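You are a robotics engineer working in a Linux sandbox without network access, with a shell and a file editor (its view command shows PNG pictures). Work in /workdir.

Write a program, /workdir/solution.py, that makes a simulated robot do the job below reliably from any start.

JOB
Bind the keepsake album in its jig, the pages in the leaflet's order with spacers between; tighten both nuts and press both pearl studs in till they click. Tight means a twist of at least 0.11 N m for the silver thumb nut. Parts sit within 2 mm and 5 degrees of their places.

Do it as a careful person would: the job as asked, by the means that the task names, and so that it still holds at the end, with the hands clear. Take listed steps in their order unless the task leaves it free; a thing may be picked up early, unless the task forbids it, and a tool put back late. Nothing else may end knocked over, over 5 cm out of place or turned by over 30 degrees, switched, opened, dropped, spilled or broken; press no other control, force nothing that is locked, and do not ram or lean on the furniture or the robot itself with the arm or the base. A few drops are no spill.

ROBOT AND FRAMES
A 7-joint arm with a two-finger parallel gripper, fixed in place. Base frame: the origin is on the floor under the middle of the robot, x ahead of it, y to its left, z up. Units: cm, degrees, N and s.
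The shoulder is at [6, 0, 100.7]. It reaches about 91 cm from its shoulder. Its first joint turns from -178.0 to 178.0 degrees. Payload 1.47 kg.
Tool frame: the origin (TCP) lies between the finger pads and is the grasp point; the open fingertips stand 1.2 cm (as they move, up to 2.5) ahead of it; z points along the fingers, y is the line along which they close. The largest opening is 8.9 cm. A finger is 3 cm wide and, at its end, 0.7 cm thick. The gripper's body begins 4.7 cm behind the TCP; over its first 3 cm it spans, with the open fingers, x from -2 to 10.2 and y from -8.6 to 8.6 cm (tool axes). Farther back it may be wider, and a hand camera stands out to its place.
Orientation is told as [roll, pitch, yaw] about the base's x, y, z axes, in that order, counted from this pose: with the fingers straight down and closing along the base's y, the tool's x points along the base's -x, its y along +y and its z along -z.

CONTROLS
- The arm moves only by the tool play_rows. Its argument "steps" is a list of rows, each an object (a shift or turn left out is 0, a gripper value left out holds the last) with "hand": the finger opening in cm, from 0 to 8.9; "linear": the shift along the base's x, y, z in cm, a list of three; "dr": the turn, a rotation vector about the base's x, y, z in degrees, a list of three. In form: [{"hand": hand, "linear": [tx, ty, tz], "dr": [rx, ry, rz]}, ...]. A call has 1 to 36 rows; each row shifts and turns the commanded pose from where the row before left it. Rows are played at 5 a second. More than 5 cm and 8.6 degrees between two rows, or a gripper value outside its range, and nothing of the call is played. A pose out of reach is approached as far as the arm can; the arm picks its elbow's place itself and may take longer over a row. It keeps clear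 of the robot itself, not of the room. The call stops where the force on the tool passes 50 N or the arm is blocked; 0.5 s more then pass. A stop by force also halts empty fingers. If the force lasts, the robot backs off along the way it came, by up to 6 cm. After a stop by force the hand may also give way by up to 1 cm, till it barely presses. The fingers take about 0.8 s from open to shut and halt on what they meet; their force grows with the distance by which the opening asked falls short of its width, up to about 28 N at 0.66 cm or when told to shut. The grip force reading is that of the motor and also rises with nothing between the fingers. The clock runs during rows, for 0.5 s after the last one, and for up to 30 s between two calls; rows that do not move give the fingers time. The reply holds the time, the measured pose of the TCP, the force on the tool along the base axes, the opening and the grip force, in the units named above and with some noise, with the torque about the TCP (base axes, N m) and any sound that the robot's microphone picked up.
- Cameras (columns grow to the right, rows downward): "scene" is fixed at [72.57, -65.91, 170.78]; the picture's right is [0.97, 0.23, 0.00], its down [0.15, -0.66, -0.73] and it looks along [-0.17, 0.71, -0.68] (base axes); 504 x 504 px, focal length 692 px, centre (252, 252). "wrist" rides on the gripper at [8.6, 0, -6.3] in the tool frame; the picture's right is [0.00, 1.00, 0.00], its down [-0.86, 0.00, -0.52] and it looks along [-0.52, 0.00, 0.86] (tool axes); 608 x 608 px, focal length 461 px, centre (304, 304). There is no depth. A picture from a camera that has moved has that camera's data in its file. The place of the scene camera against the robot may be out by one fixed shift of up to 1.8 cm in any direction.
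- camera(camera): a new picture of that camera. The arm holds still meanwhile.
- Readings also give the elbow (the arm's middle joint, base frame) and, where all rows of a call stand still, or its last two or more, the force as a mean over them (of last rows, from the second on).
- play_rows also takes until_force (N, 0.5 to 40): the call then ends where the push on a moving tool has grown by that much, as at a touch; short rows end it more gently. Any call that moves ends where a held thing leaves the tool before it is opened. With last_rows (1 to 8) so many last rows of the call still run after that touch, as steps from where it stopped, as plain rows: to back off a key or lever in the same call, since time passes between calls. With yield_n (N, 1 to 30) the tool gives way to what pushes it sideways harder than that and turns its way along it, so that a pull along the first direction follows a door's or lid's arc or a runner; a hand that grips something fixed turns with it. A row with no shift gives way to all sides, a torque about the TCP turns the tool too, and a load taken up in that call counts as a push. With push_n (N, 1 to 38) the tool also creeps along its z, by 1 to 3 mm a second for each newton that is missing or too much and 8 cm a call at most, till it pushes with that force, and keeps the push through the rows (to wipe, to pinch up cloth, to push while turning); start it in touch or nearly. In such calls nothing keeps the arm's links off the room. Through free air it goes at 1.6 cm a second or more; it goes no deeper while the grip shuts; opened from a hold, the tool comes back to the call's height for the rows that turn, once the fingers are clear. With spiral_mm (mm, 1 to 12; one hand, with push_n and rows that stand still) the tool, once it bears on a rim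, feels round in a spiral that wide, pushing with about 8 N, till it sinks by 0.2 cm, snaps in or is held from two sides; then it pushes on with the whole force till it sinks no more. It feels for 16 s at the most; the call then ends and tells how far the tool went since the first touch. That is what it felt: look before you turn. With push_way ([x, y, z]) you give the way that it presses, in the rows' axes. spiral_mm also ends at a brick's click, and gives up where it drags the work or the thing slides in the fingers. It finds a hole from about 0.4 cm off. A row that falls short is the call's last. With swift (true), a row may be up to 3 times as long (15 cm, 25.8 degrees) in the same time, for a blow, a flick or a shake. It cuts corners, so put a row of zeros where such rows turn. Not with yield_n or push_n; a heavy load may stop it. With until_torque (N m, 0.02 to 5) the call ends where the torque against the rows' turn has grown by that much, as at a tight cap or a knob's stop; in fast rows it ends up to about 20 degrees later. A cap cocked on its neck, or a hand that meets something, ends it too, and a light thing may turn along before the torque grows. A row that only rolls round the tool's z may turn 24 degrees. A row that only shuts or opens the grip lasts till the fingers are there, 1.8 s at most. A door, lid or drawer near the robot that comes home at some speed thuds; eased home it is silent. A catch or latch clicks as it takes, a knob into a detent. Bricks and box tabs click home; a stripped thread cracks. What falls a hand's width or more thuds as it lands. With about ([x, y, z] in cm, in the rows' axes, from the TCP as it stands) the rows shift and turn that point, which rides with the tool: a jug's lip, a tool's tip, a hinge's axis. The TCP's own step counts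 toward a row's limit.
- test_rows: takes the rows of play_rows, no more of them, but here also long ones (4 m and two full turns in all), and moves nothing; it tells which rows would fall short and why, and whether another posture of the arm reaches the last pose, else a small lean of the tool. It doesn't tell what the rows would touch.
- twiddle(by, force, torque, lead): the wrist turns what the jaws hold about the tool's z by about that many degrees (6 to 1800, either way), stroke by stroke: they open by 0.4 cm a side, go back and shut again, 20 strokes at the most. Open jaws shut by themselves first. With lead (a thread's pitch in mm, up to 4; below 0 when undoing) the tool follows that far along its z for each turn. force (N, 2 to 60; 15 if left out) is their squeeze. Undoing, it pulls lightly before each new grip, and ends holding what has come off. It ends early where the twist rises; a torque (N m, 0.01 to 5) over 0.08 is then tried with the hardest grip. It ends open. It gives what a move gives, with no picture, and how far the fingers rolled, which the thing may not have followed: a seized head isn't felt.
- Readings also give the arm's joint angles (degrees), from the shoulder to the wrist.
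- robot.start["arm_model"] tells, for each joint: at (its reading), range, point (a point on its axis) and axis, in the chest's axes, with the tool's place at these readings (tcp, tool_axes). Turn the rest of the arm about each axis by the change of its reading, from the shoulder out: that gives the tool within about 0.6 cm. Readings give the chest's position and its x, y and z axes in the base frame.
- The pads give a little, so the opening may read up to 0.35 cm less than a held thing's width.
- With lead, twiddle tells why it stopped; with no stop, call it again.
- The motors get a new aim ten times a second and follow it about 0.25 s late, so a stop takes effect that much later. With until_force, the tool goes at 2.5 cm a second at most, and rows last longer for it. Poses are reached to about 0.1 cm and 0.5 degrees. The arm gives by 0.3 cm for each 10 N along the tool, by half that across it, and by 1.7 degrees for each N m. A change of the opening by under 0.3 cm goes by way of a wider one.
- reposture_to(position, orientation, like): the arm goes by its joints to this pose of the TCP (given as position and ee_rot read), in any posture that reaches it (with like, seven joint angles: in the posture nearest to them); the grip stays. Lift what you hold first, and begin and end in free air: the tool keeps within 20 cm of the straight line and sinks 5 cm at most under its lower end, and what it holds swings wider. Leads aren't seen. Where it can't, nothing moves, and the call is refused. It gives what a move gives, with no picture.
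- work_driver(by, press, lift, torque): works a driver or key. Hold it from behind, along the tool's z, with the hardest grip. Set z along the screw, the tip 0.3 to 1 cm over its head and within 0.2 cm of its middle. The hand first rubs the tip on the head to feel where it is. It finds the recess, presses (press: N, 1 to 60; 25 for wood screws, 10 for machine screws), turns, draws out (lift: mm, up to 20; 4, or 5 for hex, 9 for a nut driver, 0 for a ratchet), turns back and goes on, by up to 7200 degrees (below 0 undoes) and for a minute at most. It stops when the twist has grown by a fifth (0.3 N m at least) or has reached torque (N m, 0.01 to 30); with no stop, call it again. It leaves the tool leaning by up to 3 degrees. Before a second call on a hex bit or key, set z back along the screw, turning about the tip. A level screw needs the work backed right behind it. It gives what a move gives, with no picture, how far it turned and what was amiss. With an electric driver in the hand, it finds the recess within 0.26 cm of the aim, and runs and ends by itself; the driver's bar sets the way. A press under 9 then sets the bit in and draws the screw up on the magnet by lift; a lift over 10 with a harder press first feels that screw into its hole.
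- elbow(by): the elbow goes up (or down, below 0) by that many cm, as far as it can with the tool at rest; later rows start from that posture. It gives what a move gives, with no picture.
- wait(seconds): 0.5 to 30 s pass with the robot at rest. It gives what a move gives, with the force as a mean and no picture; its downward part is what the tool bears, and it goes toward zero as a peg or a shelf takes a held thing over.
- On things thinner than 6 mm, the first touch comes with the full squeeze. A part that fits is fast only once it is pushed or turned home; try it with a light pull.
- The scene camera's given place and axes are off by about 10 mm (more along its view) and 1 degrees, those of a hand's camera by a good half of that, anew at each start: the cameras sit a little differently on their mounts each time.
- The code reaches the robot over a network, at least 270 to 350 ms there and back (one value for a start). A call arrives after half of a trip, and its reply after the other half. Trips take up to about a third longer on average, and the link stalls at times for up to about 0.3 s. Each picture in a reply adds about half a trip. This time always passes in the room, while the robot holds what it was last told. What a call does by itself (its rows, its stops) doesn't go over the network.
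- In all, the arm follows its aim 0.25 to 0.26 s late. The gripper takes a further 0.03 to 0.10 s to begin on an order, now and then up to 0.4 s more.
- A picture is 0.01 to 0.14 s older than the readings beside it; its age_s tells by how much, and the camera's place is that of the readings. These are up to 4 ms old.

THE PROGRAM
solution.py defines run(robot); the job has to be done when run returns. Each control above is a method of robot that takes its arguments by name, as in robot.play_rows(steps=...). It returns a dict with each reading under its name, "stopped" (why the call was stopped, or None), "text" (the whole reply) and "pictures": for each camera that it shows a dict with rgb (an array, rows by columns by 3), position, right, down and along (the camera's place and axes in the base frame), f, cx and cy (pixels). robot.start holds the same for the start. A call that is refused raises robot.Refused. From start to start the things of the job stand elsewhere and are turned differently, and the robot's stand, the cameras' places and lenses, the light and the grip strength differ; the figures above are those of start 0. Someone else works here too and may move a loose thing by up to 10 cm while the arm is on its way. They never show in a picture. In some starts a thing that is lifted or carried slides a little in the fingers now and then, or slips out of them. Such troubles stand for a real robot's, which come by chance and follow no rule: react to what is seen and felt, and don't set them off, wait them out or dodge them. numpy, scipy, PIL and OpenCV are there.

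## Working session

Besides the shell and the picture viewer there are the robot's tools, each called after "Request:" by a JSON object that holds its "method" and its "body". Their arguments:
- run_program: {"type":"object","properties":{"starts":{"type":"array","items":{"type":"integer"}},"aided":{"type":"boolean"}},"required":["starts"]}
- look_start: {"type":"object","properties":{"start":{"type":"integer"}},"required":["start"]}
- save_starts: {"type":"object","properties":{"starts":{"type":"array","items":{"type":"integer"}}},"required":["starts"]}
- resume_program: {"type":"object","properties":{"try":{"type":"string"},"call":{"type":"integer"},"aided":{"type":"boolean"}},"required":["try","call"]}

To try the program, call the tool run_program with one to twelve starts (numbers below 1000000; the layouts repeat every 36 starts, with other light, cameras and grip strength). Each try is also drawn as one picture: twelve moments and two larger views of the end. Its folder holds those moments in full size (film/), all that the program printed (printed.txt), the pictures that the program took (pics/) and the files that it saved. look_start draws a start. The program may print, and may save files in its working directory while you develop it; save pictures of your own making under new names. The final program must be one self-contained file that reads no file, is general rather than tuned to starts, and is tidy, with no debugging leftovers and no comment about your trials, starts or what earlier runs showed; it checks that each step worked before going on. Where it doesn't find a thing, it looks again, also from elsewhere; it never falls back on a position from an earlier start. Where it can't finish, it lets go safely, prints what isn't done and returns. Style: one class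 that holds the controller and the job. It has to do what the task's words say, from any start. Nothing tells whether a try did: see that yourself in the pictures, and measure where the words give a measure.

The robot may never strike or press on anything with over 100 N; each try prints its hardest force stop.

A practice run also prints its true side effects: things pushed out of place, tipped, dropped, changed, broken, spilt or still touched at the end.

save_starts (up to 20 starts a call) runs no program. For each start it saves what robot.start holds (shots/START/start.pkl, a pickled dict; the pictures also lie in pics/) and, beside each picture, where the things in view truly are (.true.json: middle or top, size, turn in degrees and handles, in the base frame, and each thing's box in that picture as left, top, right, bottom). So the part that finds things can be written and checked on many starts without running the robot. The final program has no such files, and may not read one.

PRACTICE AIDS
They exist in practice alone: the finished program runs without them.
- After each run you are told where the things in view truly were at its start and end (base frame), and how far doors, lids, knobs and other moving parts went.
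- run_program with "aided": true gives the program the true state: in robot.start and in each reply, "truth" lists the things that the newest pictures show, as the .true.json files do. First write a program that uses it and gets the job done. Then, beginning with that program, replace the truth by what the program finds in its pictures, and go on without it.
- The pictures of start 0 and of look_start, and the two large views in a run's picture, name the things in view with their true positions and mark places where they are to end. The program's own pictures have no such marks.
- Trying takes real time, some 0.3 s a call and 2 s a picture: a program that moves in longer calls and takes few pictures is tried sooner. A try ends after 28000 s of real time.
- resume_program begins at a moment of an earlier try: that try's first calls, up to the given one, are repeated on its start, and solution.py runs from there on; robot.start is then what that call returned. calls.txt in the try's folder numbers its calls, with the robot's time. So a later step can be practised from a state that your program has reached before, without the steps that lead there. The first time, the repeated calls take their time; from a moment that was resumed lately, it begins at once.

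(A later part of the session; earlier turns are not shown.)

```bash
cd /workdir && cat src/15_room.py src/20_cam.py src/30_cal.py
```

```text
    # ---------------------------------------------------------------- keeping clear of things

    @staticmethod
    def fingertip(opening):
        """How far the fingertips stand ahead of the TCP."""
        return np.sqrt(5.5 ** 2 - (opening / 2 - 0.85) ** 2) - 2.98

    def finger_boxes(self, tool, opening, spare=0.0):
        tip, inner = self.fingertip(opening) + spare, opening / 2 - spare
        return [box(tool, FINGER_HALF_WIDTH + spare, (side * inner, side * (inner + thick + 2 * spare)), span)
                for thick, span in ((0.7, (tip - 1.7, tip)), (1.5, (tip - 4, tip - 1.7)), (3, (-4.7, tip - 4)))
                for side in (-1, 1)]

    def hand_boxes(self, tool, opening):
        """The fingers, knuckles, body, its side box, the camera, the wrist and the forearm."""
        arm = self.posture(tool)
        forearm = pose(turn(swing(Z, arm.forearm)), arm.wrist)
        return self.finger_boxes(tool, opening) + [
            box(tool, 2, max(5.3, opening / 2 + 4.2), (-9, -4.7)), box(tool, 3.8, 5.3, (-15, -7.7)),
            box(tool, (-6, -3.5), 2, (-14, -9)), box(tool, (2, 11.5), 2, (-11, -4.7)),
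            box(tool, 4.5, (-5.7, 4.5), (-30, -15)), box(forearm, 4.5, 4.5, (-25, 4.5))]

    def obstacles(self, skip=None):
        solids = [solid for group in self.fixtures.values() for solid in group]
        return solids + [box(part.frame, *part.kind.spans) for part in self.parts
                         if part is not skip and part is not self.held]

    def clearance(self, tool, opening, obstacles):
        """The least gap between the obstacles and the hand with what it holds."""
        load = [box(tool @ self.held.grip, *self.held.kind.spans)] if self.held else []
        return gap(self.hand_boxes(tool, opening) + load, obstacles)

    @staticmethod
    def sweep(start, goal):
        """Close poses from one to another; the camera swings round by the side away from the robot."""
        def numbers(tool):
            tilt, azimuth = swing(-Z, tool[:3, 2]), bearing(tool[:3, 3] - SHOULDER)
            return np.r_[tool[:3, 3], tilt, azimuth - (azimuth - bearing(turn(-tilt) @ -tool[:3, 0])) % 360]

        first, last = numbers(start), numbers(goal)
        change = last - first
        count = int(max(length(change[:3]) / 3, (length(change[3:6]) + abs(change[6])) / 8)) + 1
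        return [pose(turn(step[3:6]) @ turn(Z * step[6]) @ DOWN, step[:3])
                for step in np.linspace(first, last, count + 1)[1:]]

    def route(self, goal, opening):
        """A clear way to the pose: straight, or else raised and drawn in toward the robot."""
        def withdrawn(tool, height, inward):
            toward = unit((SHOULDER - tool[:3, 3]) * (1, 1, 0))
            return moved(tool, inward * toward + max(0, self.table + height - tool[2, 3]) * Z)

        obstacles = self.obstacles()
        margin = min(1.5, *(self.clearance(end, opening, obstacles) - 0.1 for end in (self.aim, goal)))
        ways = [[withdrawn(self.aim, height, first), withdrawn(goal, height, last)]
                for height, first, last in product((0, 8, 12, 17, 25), (0, 3, 9, 18), (0, 3, 9, 18))]
        paths = []
        for way in ways:
            stops = [self.aim, *way, goal]
            paths.append([tool for leg in zip(stops, stops[1:]) for tool in self.sweep(*leg)])
        for path in sorted(paths, key=len):
            middle = path[len(path) // 2::-1] + path[len(path) // 2 + 1:]
            if all(self.clearance(tool, opening, obstacles) > margin and self.posture(tool).spare > 0.1
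                   for tool in middle):
                return path
        return None

    def follow(self, path, opening=None):
        """Goes along the poses, and tells whether it got to the last one."""
        if path is None or self.play(path, hand=opening, rest=2):
            return False
        self.mind_elbow()
        return length(path[-1][:3, 3] - self.tool[:3, 3]) < 1 and length(turn_between(path[-1], self.tool)) < 3

    def travel(self, goal, opening=None):
        """Goes to the pose by a clear way, by way of home if a joint's stop holds the arm up."""
        widest, load = max(opening or 0, self.reading["opening"]), self.held
        path = self.route(goal, widest)
        if self.follow(path, opening):
            return True
        if path is None or (load and not self.holding()):
            return False
        self.withdraw()
        return (not load or self.holding()) and self.follow(self.route(goal, widest), opening)

    def withdraw(self):
        """Rises, draws in toward the robot and goes home."""
        inward = (SHOULDER - self.tool[:3, 3]) * (1, 1, 0)
        raised = moved(self.tool, unit(inward) * np.clip(length(inward) - 45, 0, 30)
                       + max(0, self.table + 22 - self.tool[2, 3]) * Z)
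        self.follow(self.route(raised, self.reading["opening"]) or [moved(self.tool, 4 * Z), raised])
        self.go_home()

    # ---------------------------------------------------------------- pictures

    def view_of(self, picture, camera=None):
        """A picture with its camera's pose and its colours as log R/G, log B/G and log G."""
        if camera is None:
            axes = np.array([picture[key] for key in ("right", "down", "along")]).T
            camera = pose(axes, picture["position"])
        rgb = np.asarray(picture["rgb"], np.float32)
        red, green, blue = cv2.split(np.log(cv2.GaussianBlur(rgb, (0, 0), 0.7) + 4))
        return Record(rgb=rgb, colour=np.dstack([red - green, blue - green, green]) - self.tint,
                      camera=camera, focal=picture["f"], tool=self.tool,
                      centre=np.array([picture["cx"], picture["cy"]]) - 0.5,
                      clear=np.ones(rgb.shape[:2], np.float32))

    def snap(self):
        return self.hand_view(self.robot.camera(camera="wrist")["pictures"]["wrist"])

    def hand_view(self, picture):
        view = self.view_of(picture, self.tool @ self.mount)
        for solid in self.finger_boxes(self.tool, self.reading["opening"], 0.08):
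            self.blank(view, view.clear, solid)
        return view

    def blank(self, view, image, solid):
        """Clears the part of an image that a box covers."""
        pixels = np.clip(self.project(view, corners(solid)), -1e5, 1e5)
        cv2.fillConvexPoly(image, cv2.convexHull(pixels.round().astype(np.int32)), 0)

    @staticmethod
    def project(view, points):
        seen = local(view.camera, points)
        return view.focal * seen[..., :2] / np.maximum(seen[..., 2:], 0.1) + view.centre

    @staticmethod
    def flatten(view, image, frame, half, scale):
        """The image as it lies on the frame's xy plane; columns run along x and rows along y."""
        lens = np.array([[view.focal, 0, view.centre[0]], [0, view.focal, view.centre[1]], [0, 0, 1]])
        grid = np.array([[1 / scale, 0, -half[0]], [0, 1 / scale, -half[1]], [0, 0, 1]])
        warp = lens @ (np.linalg.inv(view.camera) @ frame)[:3, [0, 1, 3]] @ grid
        size = (round(2 * half[0] * scale) + 1, round(2 * half[1] * scale) + 1)
        return cv2.warpPerspective(image, warp, size, flags=cv2.INTER_LINEAR | cv2.WARP_INVERSE_MAP)

    def looking(self, target, distance, axes, pixel=(0, -40)):
        """The tool pose with these axes that shows the target that far from the picture's middle."""
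        ray = axes @ self.mount[:3, :3] @ unit(np.array([*pixel, 460.0]))
        return pose(axes, target - distance * ray - axes @ self.mount[:3, 3])

    def match(self, view, image, frame, half, shape, reach, yaws, scale=3):
        """Correlates a shape with an image on a plane; returns the peaks as (score, pose).

        shape(x, y) gives the expected value and the weight of each point within reach of it.
        """
        flat = self.flatten(view, image, frame, half, scale)
        size = int(reach * scale)
        y, x = np.mgrid[-size:size + 1, -size:size + 1] / scale
        best, best_yaw = np.zeros_like(flat), np.zeros_like(flat)
        for yaw in yaws:
            cos, sin = np.cos(np.radians(yaw)), np.sin(np.radians(yaw))
            value, weight = (a.astype(np.float32) for a in shape(cos * x + sin * y, cos * y - sin * x))
            value, weight = cv2.GaussianBlur(value, (0, 0), 0.7), weight / weight.sum()
            value -= (value * weight).sum()
            mean, square, joint = (cv2.filter2D(a, -1, b, borderType=cv2.BORDER_CONSTANT) for a, b in
                                   ((flat, weight), (flat * flat, weight), (flat, value * weight)))
            score = joint / np.sqrt((square - mean ** 2 + 0.02) * (value ** 2 * weight).sum())
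            best_yaw[score > best] = yaw
            best = np.maximum(best, score)
        peaks = np.argwhere((best == cv2.dilate(best, np.ones((2 * scale + 1,) * 2))) & (best > 0.3))
        found = [(best[row, column], nudge(frame, (0, 0, best_yaw[row, column],
                                                   column / scale - half[0], row / scale - half[1], 0)))
                 for row, column in peaks]
        return sorted(found, key=lambda peak: -peak[0])

    # ---------------------------------------------------------------- the jig and the camera

    def spot_jig(self, view):
        """The rough pose of the red back cover with its three buttons, or None."""
        def back_cover(x, y):
            button = np.hypot(np.minimum(abs(x), abs(abs(x) - BUTTON_X)), y - BUTTON_Y) < BUTTON_RADIUS
            card = (abs(x) < PAGE_LENGTH / 2) & (abs(y) < PAGE_WIDTH / 2)
            return card & ~button, (abs(x) < 6.3) & (abs(y) < 3.4)

        redness = view.colour[..., 0] + 1.2 * np.minimum(view.colour[..., 1] + 0.1, 0)
        found = self.match(view, np.clip((redness - 0.3) / 0.4, 0, 1), shift(40, 0, self.table + 0.5),
                           (55, 85), back_cover, 7.5, range(0, 360, 8))
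        return found[0][1] if found and found[0][0] > 0.63 else None

    def button_eyes(self, view, buttons):
        """The buttons' thread holes near this pose: their places in that frame and their pixels."""
        scale, half = 25, (6, 3)
        flat = cv2.GaussianBlur(self.flatten(view, view.rgb[..., :2].mean(2), buttons, half, scale), (0, 0), 1)
        disc = cv2.getStructuringElement(cv2.MORPH_ELLIPSE, (9, 9))
        dark = cv2.morphologyEx(flat, cv2.MORPH_BLACKHAT, disc)
        corners = lattice((-1, 1), (-1, 1)) * BUTTON_EYE
        fours = np.min([np.roll(dark, (corner * scale).round().astype(int), (0, 1))
                        for corner in corners], 0)
        grid = np.dstack(np.mgrid[:dark.shape[0], :dark.shape[1]][::-1]) / scale - half
        places, pixels = [], []
        for middle in lattice((-BUTTON_X, 0, BUTTON_X), (BUTTON_Y,)):
            near = fours * (length(grid - middle) < 1.7)
            for corner in corners if near.max() > 10 else ():
                eye = grid.reshape(-1, 2)[near.argmax()] + corner
                for _ in range(3):
                    patch = length(grid - eye) < 0.2
                    eye = np.average(grid[patch], 0, np.maximum(dark[patch] - 0.3 * dark[patch].max(), 1e-6))
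                places.append((*(middle + corner), 0))
                pixels.append(self.project(view, carry(buttons, (*eye, 0))))
        return np.reshape(places, (-1, 3)), np.reshape(pixels, (-1, 2))

    def adjust(self, views, buttons):
        """Fits the camera's mount and the buttons' pose to the views; returns the pose and misses."""
        eyes = [self.button_eyes(view, buttons) for view in views]
        mount = self.mount

        def misses(step):
            self.mount = nudge(mount, step[:6])
            for view in views:
                view.camera = view.tool @ self.mount
            frame = nudge(buttons, (0, 0, *step[6:]))
            return np.concatenate([(self.project(view, carry(frame, places)) - pixels).ravel()
                                   for view, (places, pixels) in zip(views, eyes)] + [0.3 * step[:6]])

        step = least_squares(misses, np.zeros(10), loss="cauchy", f_scale=1.0).x
        return nudge(buttons, (0, 0, *step[6:])), abs(misses(step)[:-6])

    def calibrate(self, buttons):
        """Looks at the buttons from many sides to find the camera's true mount and the jig."""
        yaw, views = bearing(buttons[:3, 0]), []
        for side, lean, roll, pixel in ((0, 0, 0, (0, -50)), (0, 28, 0, (-100, 60)),
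                                        (0, -15, -10, (-100, -160)), (-55, 15, 0, (130, -120)),
                                        (-90, 25, 0, (0, -120)), (-125, 10, 0, (-130, -120)),
                                        (-180, 0, 0, (0, -50)), (-180, 25, -10, (0, 50))):
            tool = self.looking(buttons[:3, 3], 20.5, self.tool_axes(yaw + side, lean, roll), pixel)
            if self.reaches(tool) and self.follow([tool]):
                views.append(self.snap())
        for _ in range(3):
            buttons, misses = self.adjust(views, buttons)
        if (misses < 1).sum() < 90:
            self.mount = CAMERA_MOUNT
            return False
        self.jig = self.album = buttons @ shift(z=-BACK_COVER_TOP - ORNAMENT)
        self.table = self.jig[2, 3]
        ring = carry(self.jig, lattice(np.linspace(-7, 7, 30), (-8, -7, -6, 6, 7), (0,)))
        seen = np.concatenate([self.sample(view, view.colour, ring)[self.shown(view, ring)] for view in views])
        self.tint[:2] = np.median(seen[seen[:, 2] <= np.median(seen[:, 2]), :2], 0) - TABLE_COLOUR
        self.fixtures = {"table": [box(self.jig, 100, 100, (-5, 0))],
                         "jig": [box(self.jig, 7.6, 4.1, (0, 0.6)), box(self.jig, 6.3, 3.4, (0, 1.5))]}
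        self.note_album(self.jig)
        return True

    def note_album(self, frame):
        """Keeps the album's place; it has some play in the jig."""
        self.album = pose(turn(Z * bearing(frame[:3, 0])), (*frame[:2, 3], self.table))
        self.fixtures["posts"] = [box(self.album @ shift(x, POST_Y), 0.22, 0.22, (0, POST_TOP))
                                  for x in (-POST_X, POST_X)]

    def find_jig(self):
        """Finds the jig with the scene camera or from above, then exactly with the hand camera."""
        seen = self.spot_jig(self.view_of(self.robot.start["pictures"]["scene"]))
        self.go_home()
        sweep = [SHOULDER * (1, 1, 0) + 58 * turn(Z * side) @ X + self.table * Z for side in (30, 0, 60, -30)]
        for spot in ([] if seen is None else [seen[:3, 3]]) + sweep:
            tool = self.looking(spot, 35, self.tool_axes(bearing(spot - SHOULDER) - 80, 25))
            if self.follow([tool], WIDE_OPEN):
                seen = self.spot_jig(self.snap())
                if seen is not None and self.calibrate(seen):
                    return
                self.go_home()
        raise Unfinished("the jig was not found")
```

```bash
cd /workdir && cat src/35_plates.py src/38_rounds.py
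```

```text
    # ---------------------------------------------------------------- finding flat things

    @staticmethod
    def likeness(colours, colour, spread=0.2):
        return np.exp(-np.sum(((colours[..., :len(colour)] - colour) / spread) ** 2, -1)).astype(np.float32)

    def sample(self, view, image, points):
        pixels = self.project(view, points).astype(np.float32)
        values = cv2.remap(image, pixels.reshape(-1, pixels.shape[-2], 2), None, cv2.INTER_LINEAR)
        return values.reshape(pixels.shape[:-1] + image.shape[2:])

    def shown(self, view, points):
        """Which of the points lie in the picture, clear of the fingers."""
        return self.sample(view, view.clear, points) > 0.99

    def face_colour(self, view, kind, frame):
        """The colour that the plate's face has in this picture."""
        points = carry(frame, FACE_GRID * kind.size)
        colours = self.sample(view, view.colour, points)
        weights = self.likeness(colours, kind.colour) * self.shown(view, points)
        return np.median(colours[weights >= 0.5 * weights.max()], 0)

    def plate_edges(self, view, kind, frame, reach):
        """Searches across the outline for the plate's edges, each seen as a plane through the camera.

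        Where a side face shows, the edge may be anywhere on it: that is its slack, in pixels.
        """
        eye, white = view.camera[:3, 3], tuple(kind.colour) == WHITE
        rays = local(frame, eye) - kind.outline
        facing = np.maximum(np.sum(unit(rays) * kind.outward, 1), 0) * ((kind.sides < 4) | (not white))
        points = kind.outline - np.outer(facing > 0, Z * kind.size[2] * (0.5 if white else 1))
        slack = facing * kind.size[2] * view.focal / length(rays) * (0.5 if white else 0.15)
        stride = length(frame[:3, 3] - eye) / view.focal / 2
        span, count = max(4, round(0.25 / stride)), round(reach / stride)
        offsets = np.arange(-count - span, count + span + 1) * stride
        lines = carry(frame, points[:, None] + kind.outward[:, None] * offsets[:, None])
        colours = self.sample(view, view.colour, lines)
        like = self.likeness(colours, self.face_colour(view, kind, frame)[:2], 0.11 if white else 0.22)
        weights = (like + 1e-6) * np.exp(3 * colours[..., 2]) * (offsets < 0)
        light = np.average(colours[..., 2], 1, weights)[:, None]
        like *= np.exp(-((colours[..., 2] - light) / (0.25 if white else 1.2)) ** 2)
        total, offsets = np.cumsum(like, 1), offsets[span:-span]
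        drop = (2 * total[:, span:-span] - total[:, :-2 * span] - total[:, 2 * span:]) / span
        slope = length(gaussian_filter1d(self.sample(view, view.rgb, lines), 1.5, 1, order=1))[:, span:-span]
        best = (np.maximum(drop, 0) ** 2 * slope * np.exp(-0.7 * (offsets / reach) ** 2)).argmax(1)
        near = slope ** 4 * (abs(np.arange(len(offsets)) - best[:, None]) <= 3) + 1e-9
        seen = carry(frame, points + kind.outward * (near @ offsets / near.sum(1))[:, None])
        planes = unit(np.cross(seen - eye, np.cross(Z, kind.outward) @ frame[:3, :3].T))
        found = drop[np.arange(len(points)), best] > 0.25
        usable = self.shown(view, lines[:, span:-span:2]).all(1) & ((facing == 0) | (kind.sides < 4))
        return [column[usable] for column in (points, planes, 0 * points + eye, kind.sides, slack, found)]

    def fit(self, views, kind, frame, reaches=(1.0, 0.6, 0.3, 0.15), stiffness=(0.1, 0.1, 0, 0, 0, 0)):
        """Fits a plate's pose to its edges, held to the guess by a stiffness for each turn and shift.

        Returns the pose and its support: the share of the outline that fits, or 0 if sides are amiss.
        """
        start, spread, pull = frame, 0.0, np.r_[np.maximum(stiffness, 0.01), 1.0 if kind.flat else 30.0]
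        edges = self.plate_edges if kind.flat else self.round_edges
        for reach in reaches:
            points, planes, eyes, sides, slack, found = map(np.concatenate, zip(
                *(edges(view, kind, frame, reach) for view in views)))
            for _ in range(5):
                rays = carry(frame, points) - eyes
                normals = planes * (views[0].focal / length(rays))[:, None]
                misses = np.sum(rays * normals, 1) + spread
                normals = normals @ frame[:3, :3]
                slopes = np.c_[np.radians(np.cross(points, normals)), normals, np.ones(len(points))]
                weights = found / (1 + (misses ** 2 + 9 * slack ** 2) / (0.4 + 3 * reach) ** 2)
                drift = np.r_[turn_between(start, frame) @ start[:3, :3], local(start, frame[:3, 3]), spread]
                step = -np.linalg.solve((slopes.T * weights) @ slopes + np.diag(pull ** 2),
                                        (slopes.T * weights) @ misses + pull ** 2 * drift)
                frame, spread = nudge(frame, step), spread + step[6]
        fitting = found & (abs(misses) < 1.3 + slack)
        shares = [fitting[sides == side].mean() for side in range(5) if (sides == side).sum() > 3]
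        lenient = bool(not kind.flat or kind.rails or fitting[sides == 4].sum() > max(9, 0.75 * (sides == 4).sum()))
        whole = len(shares) >= 4 and sorted(shares)[lenient] > 0.25 and abs(spread) < 1.5
        self.dbg = (np.round(shares, 2), round(spread, 2))
        return frame, fitting.mean() if whole else 0.0

    def confirm_plate(self, views, kind, guess):
        """The pose of a plate that lies near a guess, turned so that its holes fit, or None."""
        def contrast(frame):
            return self.hole_contrast(views[-1], kind, frame)

        if length(self.face_colour(views[-1], kind, guess)[:2] - kind.colour) > 0.22:
            return None
        best, support = None, 0.55
        for tilt in ((0, 0), (20, 0), (-20, 0), (0, 12), (0, -12))[:5 if kind.width == PAGE_WIDTH else 1]:
            frame = self.fit(views, kind, nudge(guess, (*tilt, 0, 0, 0, 0)), (1.0, 0.6, 0.3))[0]
            if kind.width == PAGE_WIDTH:
                frame = min(frame, nudge(frame, (0, 0, 180, 0, 0, 0)), key=contrast)
            frame, share = self.fit(views, kind, frame, (0.3, 0.15))
            if share > support and -0.6 < frame[2, 3] - self.table < 8 and (kind.rails or contrast(frame) < 0.6):
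                best, support = frame, share
            if support > 0.85:
                break
        return best

    def spot_plates(self, view, kind, around, radius):
        """The poses of the plates of a kind that a picture shows within a radius of a point."""
        def card(x, y):
            outside = np.maximum(abs(x) - kind.size[0] / 2, abs(y) - kind.size[1] / 2)
            return outside < 0, abs(outside) < 0.9

        image = self.likeness(view.colour, kind.colour, 0.22) * view.clear
        if kind.rails:
            image = 1 - self.likeness(view.colour, TABLE_COLOUR, 0.3)
        elif kind is SPACER:
            image = np.clip(view.colour[..., 2] + 3 * np.minimum(view.colour[..., 1], 0), 3, 6) * view.clear
        for name in ("leaflet", "jig") if kind is COVER else ("leaflet",):
            self.blank(view, image, self.fixtures[name][0])
        plane = moved(self.jig, np.r_[(around - self.jig[:3, 3])[:2], 0.8 if kind.rails else 1.5])
        yaws = range(-30, 31, 4) if kind.rails else range(0, 180, 7)
        peaks = self.match(view, image, plane, (radius, radius), card, length(kind.size) / 2 + 1, yaws)
        found = []
        for _, frame in peaks[:14 if kind is SPACER else 3]:
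            if all(length(frame[:3, 3] - other[:3, 3]) > kind.width * 0.7 for other in found):
                frame = self.confirm_plate([view], kind, frame)
                if frame is not None and all(length(frame[:3, 3] - other[:3, 3]) > 1 for other in found):
                    found.append(frame)
        return found

    def hole_contrast(self, view, kind, frame):
        """How much like the plate's face its post holes look, from 0 to 1."""
        points = carry(frame, [(x + dx, y + dy, 0) for x, y, _ in kind.holes[:2]
                               for dx, dy in lattice((-0.12, 0, 0.12), (-0.12, 0, 0.12))])
        like = self.likeness(self.sample(view, view.colour, points), self.face_colour(view, kind, frame), 0.3)
        shown = self.shown(view, points)
        return like[shown].mean() if shown.any() else 0.55

    # ---------------------------------------------------------------- the leaflet

    def spot_leaflet(self, view):
        """The pose of the white sheet that leans behind the jig, or None."""
        sheet = pose(turn(X * LEAFLET_SLOPE), Z * LEAFLET_FOOT) @ shift(y=LEAFLET.width / 2)
        frames = [self.jig @ pose(turn(Z * yaw), (x, y, 0)) @ sheet
                  for x, y, yaw in lattice(range(-8, 13), range(4, 20), range(-15, 16, 3))]
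        blue = view.colour[..., 1] + view.colour[..., 2]
        inside, outside = (np.array([carry(frame, LEAFLET.outline + side * LEAFLET.outward) for frame in frames])
                           for side in (-0.6, 0.6))
        steps = np.clip(self.sample(view, blue, inside) - self.sample(view, blue, outside), -0.15, 0.15)
        best = frames[(steps * self.shown(view, inside) * self.shown(view, outside)).sum(1).argmax()]
        frame, share = self.fit([view], LEAFLET, best, (1.0, 0.6, 0.4))
        return frame if share > 0.5 else None

    def page_order(self, view, sheet):
        """The pages in the order of the leaflet's panels 2 to 6, by the colour of each new page."""
        colours = np.array([kind.colour for kind in PAGES]) - WHITE
        votes = []
        for panel in range(1, 6):
            middle = np.array([-15.0 + 10.0 * (panel % 4), 7.9 - 8.3 * (panel // 4), 0])
            patch = middle + lattice(np.linspace(-2.6, 2.6, 40), np.linspace(-1.3, 1.3, 20), (0,))
            seen = self.sample(view, view.colour, carry(sheet, patch))[:, :2] - self.face_colour(view, LEAFLET, sheet)[:2]
            seen = seen[length(seen) > 0.2]
            votes.append((angle(seen[:, None], colours) < 22).sum(0))
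        panels, pages = linear_sum_assignment(votes, maximize=True)
        return [PAGES[page] for page in pages] if np.array(votes)[panels, pages].min() > 40 else None

    # ---------------------------------------------------------------- finding nuts and studs

    @staticmethod
    def unhidden(kind, points, ray):
        """Which points of a round part its own body leaves in sight along a ray."""
        steps = points[:, None] + np.arange(0.1, 1.9, 0.12)[:, None] * ray
        radii, heights = kind.profile.T
        body = np.interp(steps[..., 2], 0.97 * heights + np.arange(len(heights)) * 1e-4, radii, 0, 0)
        return (length(steps[..., :2]) > body - 0.02).all(1)

    def contour(self, kind, ray):
        """Evenly spread points on a round part's rims and outline as seen along a ray, with normals."""
        radius, height, outward, upward = kind.meridian.T
        cosine = -upward * ray[2] / np.maximum(outward * length(ray[:2]), 1e-9)
        grazed = np.tile((abs(cosine) < 1) & (outward > 0.1), 2)
        azimuth = np.arctan2(ray[1], ray[0]) + np.outer((-1, 1), np.arccos(np.clip(cosine, -1, 1))).ravel()
        spokes = np.c_[np.cos(azimuth), np.sin(azimuth), 0 * azimuth]
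        radius, height, outward, upward = np.tile(kind.meridian, (2, 1)).T[..., None]
        points = np.r_[kind.rims, (radius * spokes + height * Z)[grazed]]
        normals = np.r_[unit(np.cross(np.cross(Z, kind.rims), ray)), (outward * spokes + upward * Z)[grazed]]
        seen = self.unhidden(kind, points, ray)
        points, normals = points[seen], normals[seen]
        crowded = np.tril(length(np.cross(points[:, None] - points, ray)) < 0.07, -1)
        keep = np.ones(len(points), bool)
        for index in np.flatnonzero(crowded.any(1)):
            keep[index] = not (crowded[index] & keep).any()
        return points[keep], normals[keep]

    def round_edges(self, view, kind, frame, reach):
        """Searches across a round part's contour for its edges; returns what plate_edges does."""
        eye = view.camera[:3, 3]
        ray = unit(local(frame, eye))
        points, normals = self.contour(kind, ray)
        stride = length(frame[:3, 3] - eye) / view.focal / 2
        offsets = np.arange(-round(reach / stride) - 4, round(reach / stride) + 5) * stride
        lines = carry(frame, points[:, None] + normals[:, None] * offsets[:, None])
        slope = length(gaussian_filter1d(np.sqrt(self.sample(view, view.rgb, lines)), 1.2, 1, order=1))
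        best = (slope * np.exp(-(offsets / reach) ** 2)).argmax(1)
        near = slope ** 4 * (abs(np.arange(len(offsets)) - best[:, None]) <= 3) + 1e-12
        seen = carry(frame, points + normals * (near @ offsets / near.sum(1))[:, None])
        planes = unit(np.cross(seen - eye, np.cross(ray, normals) @ frame[:3, :3].T))
        sides = (bearing(self.project(view, seen) - self.project(view, frame[:3, 3])) // 90 % 4).astype(int)
        found = slope[np.arange(len(points)), best] > 0.1
        usable = self.shown(view, lines[:, 3:-3]).all(1)
        return [column[usable] for column in (points, planes, 0 * points + eye, sides, 0.0 * sides, found)]

    def round_guesses(self, view, kind, place):
        """Poses of a round part near a place, scored by edges and by brass, the likeliest first."""
        def pick(image, points):
            pixels = (self.project(view, points)[:, None] + shifts[:, None]).round().astype(int)
            return image[tuple(np.clip(pixels, 0, len(image) - 1).T[::-1])].T

        slopes = cv2.Sobel(view.colour, -1, 1, 0, scale=1 / 8) + 1j * cv2.Sobel(view.colour, -1, 0, 1, scale=1 / 8)
        grain = (slopes ** 2).sum(2) / ((abs(slopes) ** 2).sum(2) + 0.035 ** 2)
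        brass = np.clip((-view.colour[..., 1] - 0.45) / 0.3, 0, 1) * view.clear
        scale, ray = view.focal / local(view.camera, place)[2], unit(view.camera[:3, 3] - place)
        shifts, guesses = lattice(*[np.arange(-7, 8) * max(1, round(0.07 * scale))] * 2), []
        for slant in range(0, 181, 12):
            own_ray = turn(Y * slant) @ Z
            rolls = np.linspace(0, 360, int(28 * own_ray[0]) + 1, endpoint=False)
            frames = [pose(turn(ray * roll) @ turn(swing(Z, ray)) @ turn(-Y * slant), place) for roll in rolls]
            points, normals = self.contour(kind, own_ray)
            skin = kind.skin[self.unhidden(kind, kind.skin, own_ray)]
            golden = (skin[:, 2] > kind.brass[0]) & (skin[:, 2] < kind.brass[1])
            points, beside, skin = (np.array([carry(frame, spots) for frame in frames])
                                    for spots in (points, points + 0.1 * normals, skin))
            across = unit(self.project(view, beside) - self.project(view, points)) @ (1, -1j)
            edges = ((pick(grain, points) * across[:, None] ** 2).real - 0.3) * pick(view.clear, points)
            scores = edges.sum(2) + 40 * np.where(golden, pick(brass, skin) - 0.4, -pick(brass, skin)).mean(2)
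            guesses += [(row.max(), moved(frame, view.camera[:3, :2] @ shifts[row.argmax()] / scale))
                        for row, frame in zip(scores, frames)]
        return sorted(guesses, key=lambda guess: -guess[0])

    def bare_table(self, view):
        """Marks the pixels that show the table top."""
        bare = (self.likeness(view.colour, TABLE_COLOUR, 0.05) * view.clear > 0.5) & (view.colour[..., 2] > 4)
        return cv2.morphologyEx(np.uint8(bare), cv2.MORPH_OPEN, np.ones((13, 13)))

    def small_things(self, view, around, radius):
        """The kinds and places of compact silver or brass spots around a point, the plainest first."""
        scale, plane, bare = 10, moved(self.jig, around - self.jig[:3, 3]), self.bare_table(view)
        if not bare.any():
            return []
        free = cv2.fillConvexPoly(0 * view.clear, cv2.convexHull(cv2.findNonZero(bare)), 1)
        free *= cv2.erode(view.clear, np.ones((5, 5)))
        plates = [box(part.frame, *part.kind.spans) for part in self.parts if part.kind.flat]
        for solid in self.fixtures["leaflet"] + self.fixtures["jig"] + plates if around[2] < self.table + 4 else ():
            self.blank(view, free, solid)
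        colour, free = (self.flatten(view, image, plane, (radius, radius), scale) for image in (view.colour, free))
        red, blue, light = cv2.split(colour)
        lines = [cv2.line(np.zeros((31, 31), np.uint8), (k, 0), (30 - k, 30), 1) for k in range(0, 30, 5)]
        lines += [line.T[::-1].copy() for line in lines]
        bluer, yellower, greyer = (
            np.min([cv2.morphologyEx(image, cv2.MORPH_TOPHAT, line) for line in lines], 0) * (free > 0.99)
            for image in (blue, -blue, -red))
        silver = np.clip(np.maximum(bluer - 0.02, greyer - 0.3) / 0.08, 0, 1) * (np.hypot(red, blue) < 0.16)
        brass = (np.clip((yellower - 0.03) / 0.12, 0, 1) * (blue + 0.55 * red < -0.16)
                 * (light > np.median(view.colour[bare > 0, 2]) - 0.75))
        silver, brass = (cv2.GaussianBlur(image, (0, 0), 0.5 * scale) for image in (silver, brass))
        ground = sum(self.likeness(colour, *tone) for tone in ((TABLE_COLOUR, 0.07), (BROWN, 0.2), (COVER.colour, 0.3)))
        strength = (silver + brass) * (cv2.blur(ground, (45, 45)) > 0.3)
        peaks = np.argwhere((strength == cv2.dilate(strength, np.ones((19, 19)))) & (strength > 0.08))
        return [(STUD if brass[row, column] > 0.045 else NUT,
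                 carry(plane, (column / scale - radius, row / scale - radius, 0)))
                for row, column in sorted(peaks, key=lambda peak: -strength[tuple(peak)])]

    def confirm_round(self, views, around):
        """The kind and pose of the nut or stud that two views show near a point, or None."""
        spots = [min((place for _, place in self.small_things(view, around, 5)), default=around,
                     key=lambda place: length(place - around)) for view in views]
        pairs = []
        for kind in (NUT, STUD):
            firsts, seconds = (self.round_guesses(view, kind, spot) for view, spot in zip(views, spots))
            axes = np.array([frame[:3, 2] for _, frame in seconds])
            for score, frame in firsts[:40]:
                other_score, other = seconds[np.argmax(angle(axes, frame[:3, 2]) < 15)]
                pairs.append((score + other_score, kind, frame, other))
        for score, kind, *frames in sorted(pairs, key=lambda pair: -pair[0])[:3]:
            eyes = np.array([view.camera[:3, 3] for view in views])
            rays = unit(np.array([frame[:3, 3] for frame in frames]) - eyes)
            ranges = np.linalg.lstsq(rays.T * (1, -1), eyes[1] - eyes[0], rcond=None)[0]
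            frame = pose(frames[0][:3, :3], (eyes + ranges[:, None] * rays).mean(0))
            frame, share = self.fit(views, kind, frame, (0.25, 0.15, 0.1), (0.1, 0.1, 9, 0, 0, 0))
            if angle(frame[:3, 2], Z) < 26:
                standing = pose(place=carry(frame, 0.4 * Z) - 0.4 * Z)
                standing, other_share = self.fit(views, kind, standing, (0.2, 0.1), (99, 99, 99, 0, 0, 0))
                if other_share > share - 0.15:
                    frame, share = standing, other_share
            if score > 15 and share > 0.6 and 0.1 < frame[2, 3] - self.table < 7:
                return kind, frame
        return None
```

```bash
cd /workdir && cat src/40_stock.py src/45_pick.py
```

```text
    # ---------------------------------------------------------------- taking stock

    def look_at(self, target, distance, leans=(31, 20, 40, 10, 50, 0, 60), pixel=(0, -20)):
        """A picture of a point from the first side that the hand can safely get to, or None."""
        obstacles, ahead = self.obstacles(), bearing(self.jig[:3, 0]) - 90
        for farther, lean, side in product((0, 5, 10), leans, (0, -30, 30, -60, 60)):
            tool = self.looking(target, distance + farther, self.tool_axes(ahead + side, lean), pixel)
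            if self.reaches(tool) and self.clearance(tool, WIDE_OPEN, obstacles) > 1.5:
                if self.travel(tool, WIDE_OPEN):
                    return self.snap()
        return None

    def read_leaflet(self):
        for distance, leans in ((46, (62, 56, 50)), (52, (56, 50, 44)), (40, (64, 58, 52))):
            view = self.look_at(carry(self.jig, (2, 16, 11)), distance, leans)
            sheet = view and self.spot_leaflet(view)
            order = sheet is not None and self.page_order(view, sheet)
            if order:
                self.fixtures["leaflet"] = [box(sheet, 21.1, (-15.6, 15), (-19, 0.2))]
                return order
        raise Unfinished("the leaflet could not be read")

    def loose(self, kind):
        return [part for part in self.parts if part.kind is kind and not part.done]

    def placed(self, kind):
        return [part for part in self.parts if part.kind is kind and part.done]

    def survey(self, wanted=None, aside=(0, 0)):
        """Looks over the table: all of it, or until a part of the wanted kind turns up."""
        for x, y, distance in SURVEY:
            if not self.loose(wanted):
                self.take_stock(carry(self.jig, (x + aside[0], y + aside[1], 0)), distance)

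    def take_stock(self, spot, distance=32):
        """Looks down on a spot and notes the parts, the rests and the bare table around it."""
        spot = np.r_[spot[:2], self.table]
        view = self.look_at(spot, distance)
        if view is None:
            return
        for kind in (SPACER, COVER, *PAGES):
            if kind is SPACER or not self.placed(kind):
                for frame in self.spot_plates(view, kind, spot, 26):
                    if not self.threaded(kind, frame) and (kind is not SPACER or frame[2, 3] < self.table + 4):
                        self.enter(kind, frame, view)
        for kind, place in self.small_things(view, spot + 0.9 * Z, 26):
            self.enter(kind, pose(place=place), view)
        for cover in self.placed(COVER):
            for kind, place in self.small_things(view, cover.frame[:3, 3] + 0.8 * Z, 6):
                x, y, _ = local(cover.frame, place)
                if max(abs(x) - PAGE_LENGTH / 2, abs(y) - PAGE_WIDTH / 2, 1 - np.hypot(abs(x) - POST_X, y - POST_Y)) < 0:
                    self.enter(kind, pose(place=place), view)
        for rest, kinds in ((SPACER_REST, [SPACER]), (PAGE_REST, PAGES)):
            places = [part.frame[:3, 3] for kind in kinds for part in self.loose(kind)]
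            if rest.name not in self.fixtures and len(places) > 3 and length(np.mean(places, 0) - spot) < 18:
                for frame in self.spot_plates(view, rest, np.mean(places, 0), 23)[:1]:
                    frame = pose(turn(Z * bearing(frame[:3, 0])), (*frame[:2, 3], self.table + 0.8))
                    self.fixtures[rest.name] = [box(frame, *rest.spans)] + [
                        box(frame @ shift(x), 0.4, rest.width / 2, (0, 0.8)) for x in rest.rails]
        bare = self.flatten(view, self.bare_table(view), self.jig, MAP_HALF, MAP_SCALE)
        self.tabletop |= cv2.morphologyEx(bare, cv2.MORPH_CLOSE, np.ones((9, 9)))

    def threaded(self, kind, frame):
        """Whether a plate at this pose has both posts through its holes."""
        holes = local(self.album, carry(frame, [(x, y, 0) for x, y, _ in kind.holes[:2]]))
        return (length(np.c_[abs(holes[:, 0]) - POST_X, holes[:, 1] - POST_Y]) < 0.5).all()

    def enter(self, kind, frame, view):
        """Notes a part that was seen, unless it is known from a better view."""
        pixel = self.project(view, frame[:3, 3])
        seen = Record(kind=kind, frame=frame, doubt=length(pixel - view.centre), done=False, grip=None)
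        for part in self.parts:
            apart = length(self.project(view, part.frame[:3, 3]) - pixel)
            if (part.kind is kind and not part.done and (kind is not SPACER or apart < 18) if kind.flat
                    else not part.kind.flat and apart < 20):
                if seen.doubt < part.doubt and not part.done:
                    vars(part).update(vars(seen))
                return
        if kind.flat or self.misses(seen) < 3:
            self.parts.append(seen)

    def misses(self, part):
        """How often a close look has found nothing where this part seems to be."""
        return sum(kind is part.kind and length(place - part.frame[:3, 3]) < 1.5 for kind, place in self.missed)

    def lose(self, part):
        """Forgets where a part was, and looks for it around there."""
        self.parts = [other for other in self.parts if other is not part]
        self.take_stock(part.frame[:3, 3])

    def examine(self, part):
        """Takes a close look at a part, and tells whether it is there."""
        place, kind = part.frame[:3, 3], part.kind
        if kind.flat:
            view = self.look_at(place, 22)
            frame = view and self.confirm_plate([view], kind, part.frame)
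        else:
            views = [self.look_at(place, 19, pixel=(aside, -60)) for aside in (-170, 170)]
            part.kind, frame = all(views) and self.confirm_round(views, place) or (kind, None)
        if frame is None:
            self.missed.append((kind, place))
            self.lose(part)
            return False
        part.frame, part.doubt = frame, 0
        return part.kind is kind

    def find(self, kind):
        """The handiest loose part of a kind; the table is searched again if none is known."""
        for aside in ((0, 0), (-5, 6), (5, -6)):
            self.survey(kind, aside)
        if not self.loose(kind):
            raise Unfinished(f"no {kind.name} was found")
        return min(self.loose(kind), key=lambda part: (self.misses(part), length(part.frame[:3, 3] - SHOULDER)))

    # ---------------------------------------------------------------- picking up

    def ease_to(self, goal, heights, touch=2.5):
        """Comes down on a pose by stages, making good the arm's lag; tells whether it was stopped."""
        return any(self.play([self.corrected(moved(goal, height * Z))], step=0.2, rest=2, until_force=touch)
                   for height in heights)

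    def plate_pinches(self, part):
        """Ways to pinch a plate across its width, square to it or with the fingertips level."""
        kind, roll = part.kind, np.degrees(np.arcsin(part.frame[2, 1]))
        for slant, side in product((roll,) if kind is SPACER or abs(roll) < 3 else (0, roll), (0, 180)):
            stand = nudge(part.frame, (-slant, 0, 0, 0, 0, 0))
            slant = 0 if kind is SPACER else abs(slant)
            stand = nudge(stand, (0, 0, side, 0, 0, -kind.width / 2 * np.sin(np.radians(slant))))
            for lean in (0, 7, -7, 14, -14, 22, -22, 30, 38, 46, 54):
                axes = self.tool_axes(0, lean)
                for offset, depth in product((0, 0.8, -0.8, 1.6, -1.6, 2.5, 3.5), (0.55, 0.45, 0.35, 0.28, 0.2, 0.14)):
                    tips = (offset, 0, FINGER_HALF_WIDTH * abs(axes[2, 0]) - depth)
                    yield (abs(lean) / 10 + 0.7 * abs(offset) + slant / 4 - 5 * depth, depth,
                           stand @ pose(axes, tips - self.fingertip(kind.width) * axes[:, 2]))

    def round_pinches(self, part):
        """Ways to pinch a nut or a stud across its axis, best those that let it be stood upright."""
        axis, bite = part.frame[:3, 2], 0.4 if part.kind is NUT else 0.24
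        yaws = range(0, 360, 15) if abs(axis[2]) > 0.99 else bearing(axis) + np.array([0, 180])
        for yaw in yaws:
            pitch = bearing((turn(Z * -yaw) @ axis)[[2, 0]]) if axis[2] < 0.99 else 0
            for lean in {np.clip(pitch, -22, 56), -20, -10, 0, 10, 20, 30, 40, 48, 56}:
                askew = (lean - pitch + 180) % 360 - 180
                left = abs(askew - np.clip(askew, -22, 56))
                axes = self.tool_axes(yaw, lean)
                for offset, share in product((0, 0.5, -0.5, 0.9, -0.9, 1.15, -1.15), (1, 0.75, 0.5)):
                    middle = (offset, 0, self.fingertip(part.kind.width) - share * bite)
                    yield (left / 4 + abs(askew) / 20 + abs(offset) - 3 * share, share * bite,
                           pose(axes, part.frame[:3, 3] - axes @ middle))

    def choose_pinch(self, part, suits):
        """The best pinch that is in reach and clear of other things, and whose grip suits."""
        obstacles, width = self.obstacles(part), part.kind.width
        ways = self.plate_pinches(part) if part.kind.flat else self.round_pinches(part)
        for _, depth, tool in sorted(ways, key=lambda way: way[0] + angle(way[2][:3, 1], self.tool[:3, 1]) / 300):
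            grip, raised = np.linalg.inv(tool) @ part.frame, moved(tool, 3 * Z)
            if not (self.reaches(tool) and self.reaches(raised, 0.3)):
                continue
            for opening in (width + 1.2, width + 0.7):
                hand = self.hand_boxes(tool, opening)
                if (gap(hand[:6] + self.finger_boxes(tool, width), obstacles) > 0.05
                        and gap(hand[6:] + self.hand_boxes(raised, opening), obstacles) > 0.5):
                    if suits(grip):
                        return Record(tool=tool, opening=opening, depth=depth)
                    break
        return None

    def pick(self, part, suits):
        """Picks a part up in a way that suits, after a last look from just above it.

        Returns None if there is no such way, else whether the part came along.
        """
        pinch = self.choose_pinch(part, suits)
        if pinch is None:
            return None
        hovers = (moved(pinch.tool, up * Z - back * pinch.tool[:3, 2]) for up, back in ((6, 0), (3, 3), (3, 0)))
        if not any(self.reaches(hover, 0.3) and self.travel(hover, pinch.opening) for hover in hovers):
            return None
        view = self.snap()
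        if part.kind.flat:
            frame = self.confirm_plate([view], part.kind, part.frame)
        else:
            frame, share = self.fit([view], part.kind, part.frame, (0.2, 0.1), (1, 1, 9, 20, 20, 20))
            frame = part.frame if share > 0.5 and length(frame[:3, 3] - part.frame[:3, 3]) < 0.15 else None
        if frame is None:
            self.lose(part)
            return False
        part.frame, part.doubt, planned = frame, 0, pinch.tool
        pinch = self.choose_pinch(part, suits)
        if not pinch or length(turn_between(planned, pinch.tool)) > 25 or length((planned - pinch.tool)[:3, 3]) > 3:
            return False
        return self.grip_at(part, pinch)

    def grip_at(self, part, pinch):
        """Comes down, shuts the fingers and lifts; tells whether the part came along."""
        self.play([moved(pinch.tool, 3 * Z), moved(pinch.tool, 1.6 * Z)], hand=pinch.opening, step=1.5, rest=2)
        if self.ease_to(pinch.tool, (1.0, 0)):
            self.play([moved(self.tool, 0.08 * Z)])
        if self.tool[2, 3] - pinch.tool[2, 3] < pinch.depth - 0.08:
            self.set_hand(max(0, part.kind.width - 1.5))
            self.held, part.grip = part, np.linalg.inv(self.tool) @ part.frame
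        part.doubt = np.inf
        by_posts = gap([box(part.frame, *part.kind.spans)], self.fixtures["posts"]) < 0.3
        self.play([moved(self.aim, 0.6 * Z)], step=0.3, rest=0)
        self.play([moved(self.aim, (POST_TOP if by_posts else 2.4) * Z)], step=1.2)
        return self.holding()

    def holding(self):
        """Whether the part is still between the fingers; if not, it is taken to lie under them."""
        part = self.held
        if part and abs(self.reading["opening"] - part.kind.width + 0.15) > 0.1 * part.kind.width + 0.2:
            part.frame, self.held = self.tool @ part.grip, None
            part.frame[2, 3] = min(part.frame[2, 3], self.table + 1.5)
            self.set_hand(part.kind.width + 0.7)
        return self.held is not None

    def measure_grip(self):
        """Finds how the held part lies in the fingers; tells whether it could."""
        part, view = self.held, self.snap()
        guess = self.tool @ part.grip
        if part.kind.flat:
            stiffness = (2 if part.kind is SPACER else 0.1, 0.05, 0, 0, 0, 0)
            fits = (self.fit([view], part.kind, guess @ shift(slip), (0.8, 0.5, 0.25, 0.12), stiffness)
                    for slip in (0, 1, -1, 2, -2))
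        else:
            guesses = [guess] + [frame for _, frame in self.round_guesses(view, part.kind, guess[:3, 3])[:2]]
            fits = (self.fit([view], part.kind, self.squared(frame), (0.2, 0.12, 0.08), (9, 0.3, 9, 9, 9, 9))
                    for frame in guesses)
        support = 0.7
        for frame, share in fits:
            if share > support:
                part.grip, support = np.linalg.inv(self.tool) @ frame, share
            if support > 0.82:
                break
        return support > 0.7

    def squared(self, frame):
        """A round part's pose with its axis square to the fingers' closing, which is then its y."""
        closing = self.tool[:3, 1]
        across = unit(np.cross(closing, frame[:3, 2]))
        return pose(np.c_[across, closing, np.cross(across, closing)], frame[:3, 3])

    # ---------------------------------------------------------------- putting down

    def let_go(self, rise=5.0):
        part, self.held = self.held, None
        part.frame = self.tool @ part.grip
        self.set_hand(min(self.reading["opening"], part.kind.width) + 0.85)
        self.play([moved(self.aim, 1.0 * Z), moved(self.aim, rise * Z)], step=1.5, rest=2)

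    def on_table(self, points):
        cells = ((local(self.jig, points)[:, :2] + MAP_HALF) * MAP_SCALE).round().astype(int)
        return self.tabletop[tuple(np.clip(cells[:, ::-1], 0, np.subtract(self.tabletop.shape, 1)).T)].all()

    def put_down(self):
        """Sets the held part on free table, as nearly upright as the hand allows, for a better grip."""
        part, obstacles = self.held, self.obstacles()
        kind, (x, _, z) = part.kind, part.grip[:3, 2]
        pitch = bearing(np.array([-z, x]))
        lean, ahead = np.clip(pitch, -21, 56), bearing(self.jig[:3, 0])
        next_leans = (0,) if abs(pitch - lean) < 20 else (0, 54)
        body = corners(box(np.eye(4), *kind.spans)) if kind.flat else np.r_[kind.rims, kind.skin]
        spots = lattice(range(-12, 52, 2), range(-16, 9, 2), range(-210, 31, 30))
        for x, y, side in sorted(spots, key=lambda spot: length((spot - (0, -10, -60)) * (1, 1, 0.04))):
            place, tool = carry(self.jig, (x, y, 0)), pose(self.tool_axes(ahead + side, lean))
            fingers = np.concatenate([corners(solid) for solid in self.finger_boxes(tool, kind.width)])
            points = carry(tool @ part.grip, body)
            tool[:3, 3] = place - (*(tool @ part.grip)[:2, 3], np.r_[points, fingers][:, 2].min() - 0.06)
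            room = box(pose(turn(Z * (ahead + side)), place), kind.spans[0] + 1.5, kind.width / 2 + 2, (0, 2))
            later = [pose(axes, place + Z - self.fingertip(kind.width) * axes[:, 2] + axes[2, 0] * Z)
                     for axes in (self.tool_axes(ahead + side, other) for other in next_leans)]
            if (self.on_table(corners(room)) and gap([room], obstacles[1:]) > 0 and all(
                    self.reaches(other) and self.reaches(moved(other, 6 * Z))
                    and gap(self.hand_boxes(other, kind.width + 1.2), obstacles[1:]) > 1 for other in [tool] + later)):
                if self.travel(moved(tool, 3 * Z)) and self.holding():
                    self.ease_to(tool, (0.8, 0))
                    self.let_go()
                return
        raise Unfinished(f"there was no room to put the {kind.name} down")

    def fetch(self, kind, suits):
        """Gets a part of this kind into the fingers with a grip that suits, shifting it first if need be."""
        for _ in range(16):
            part = self.find(kind)
            if (part.doubt == np.inf or part.doubt and not kind.flat) and not self.examine(part):
                continue
            picked = self.pick(part, suits)
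            if picked:
                return part
            if picked is None and (not part.doubt or self.examine(part)):
                picked = self.pick(part, lambda grip: True)
                if picked:
                    self.measure_grip()
                    self.put_down()
                elif picked is None:
                    self.drag(part)
        raise Unfinished(f"a {kind.name} could not be picked up")
```

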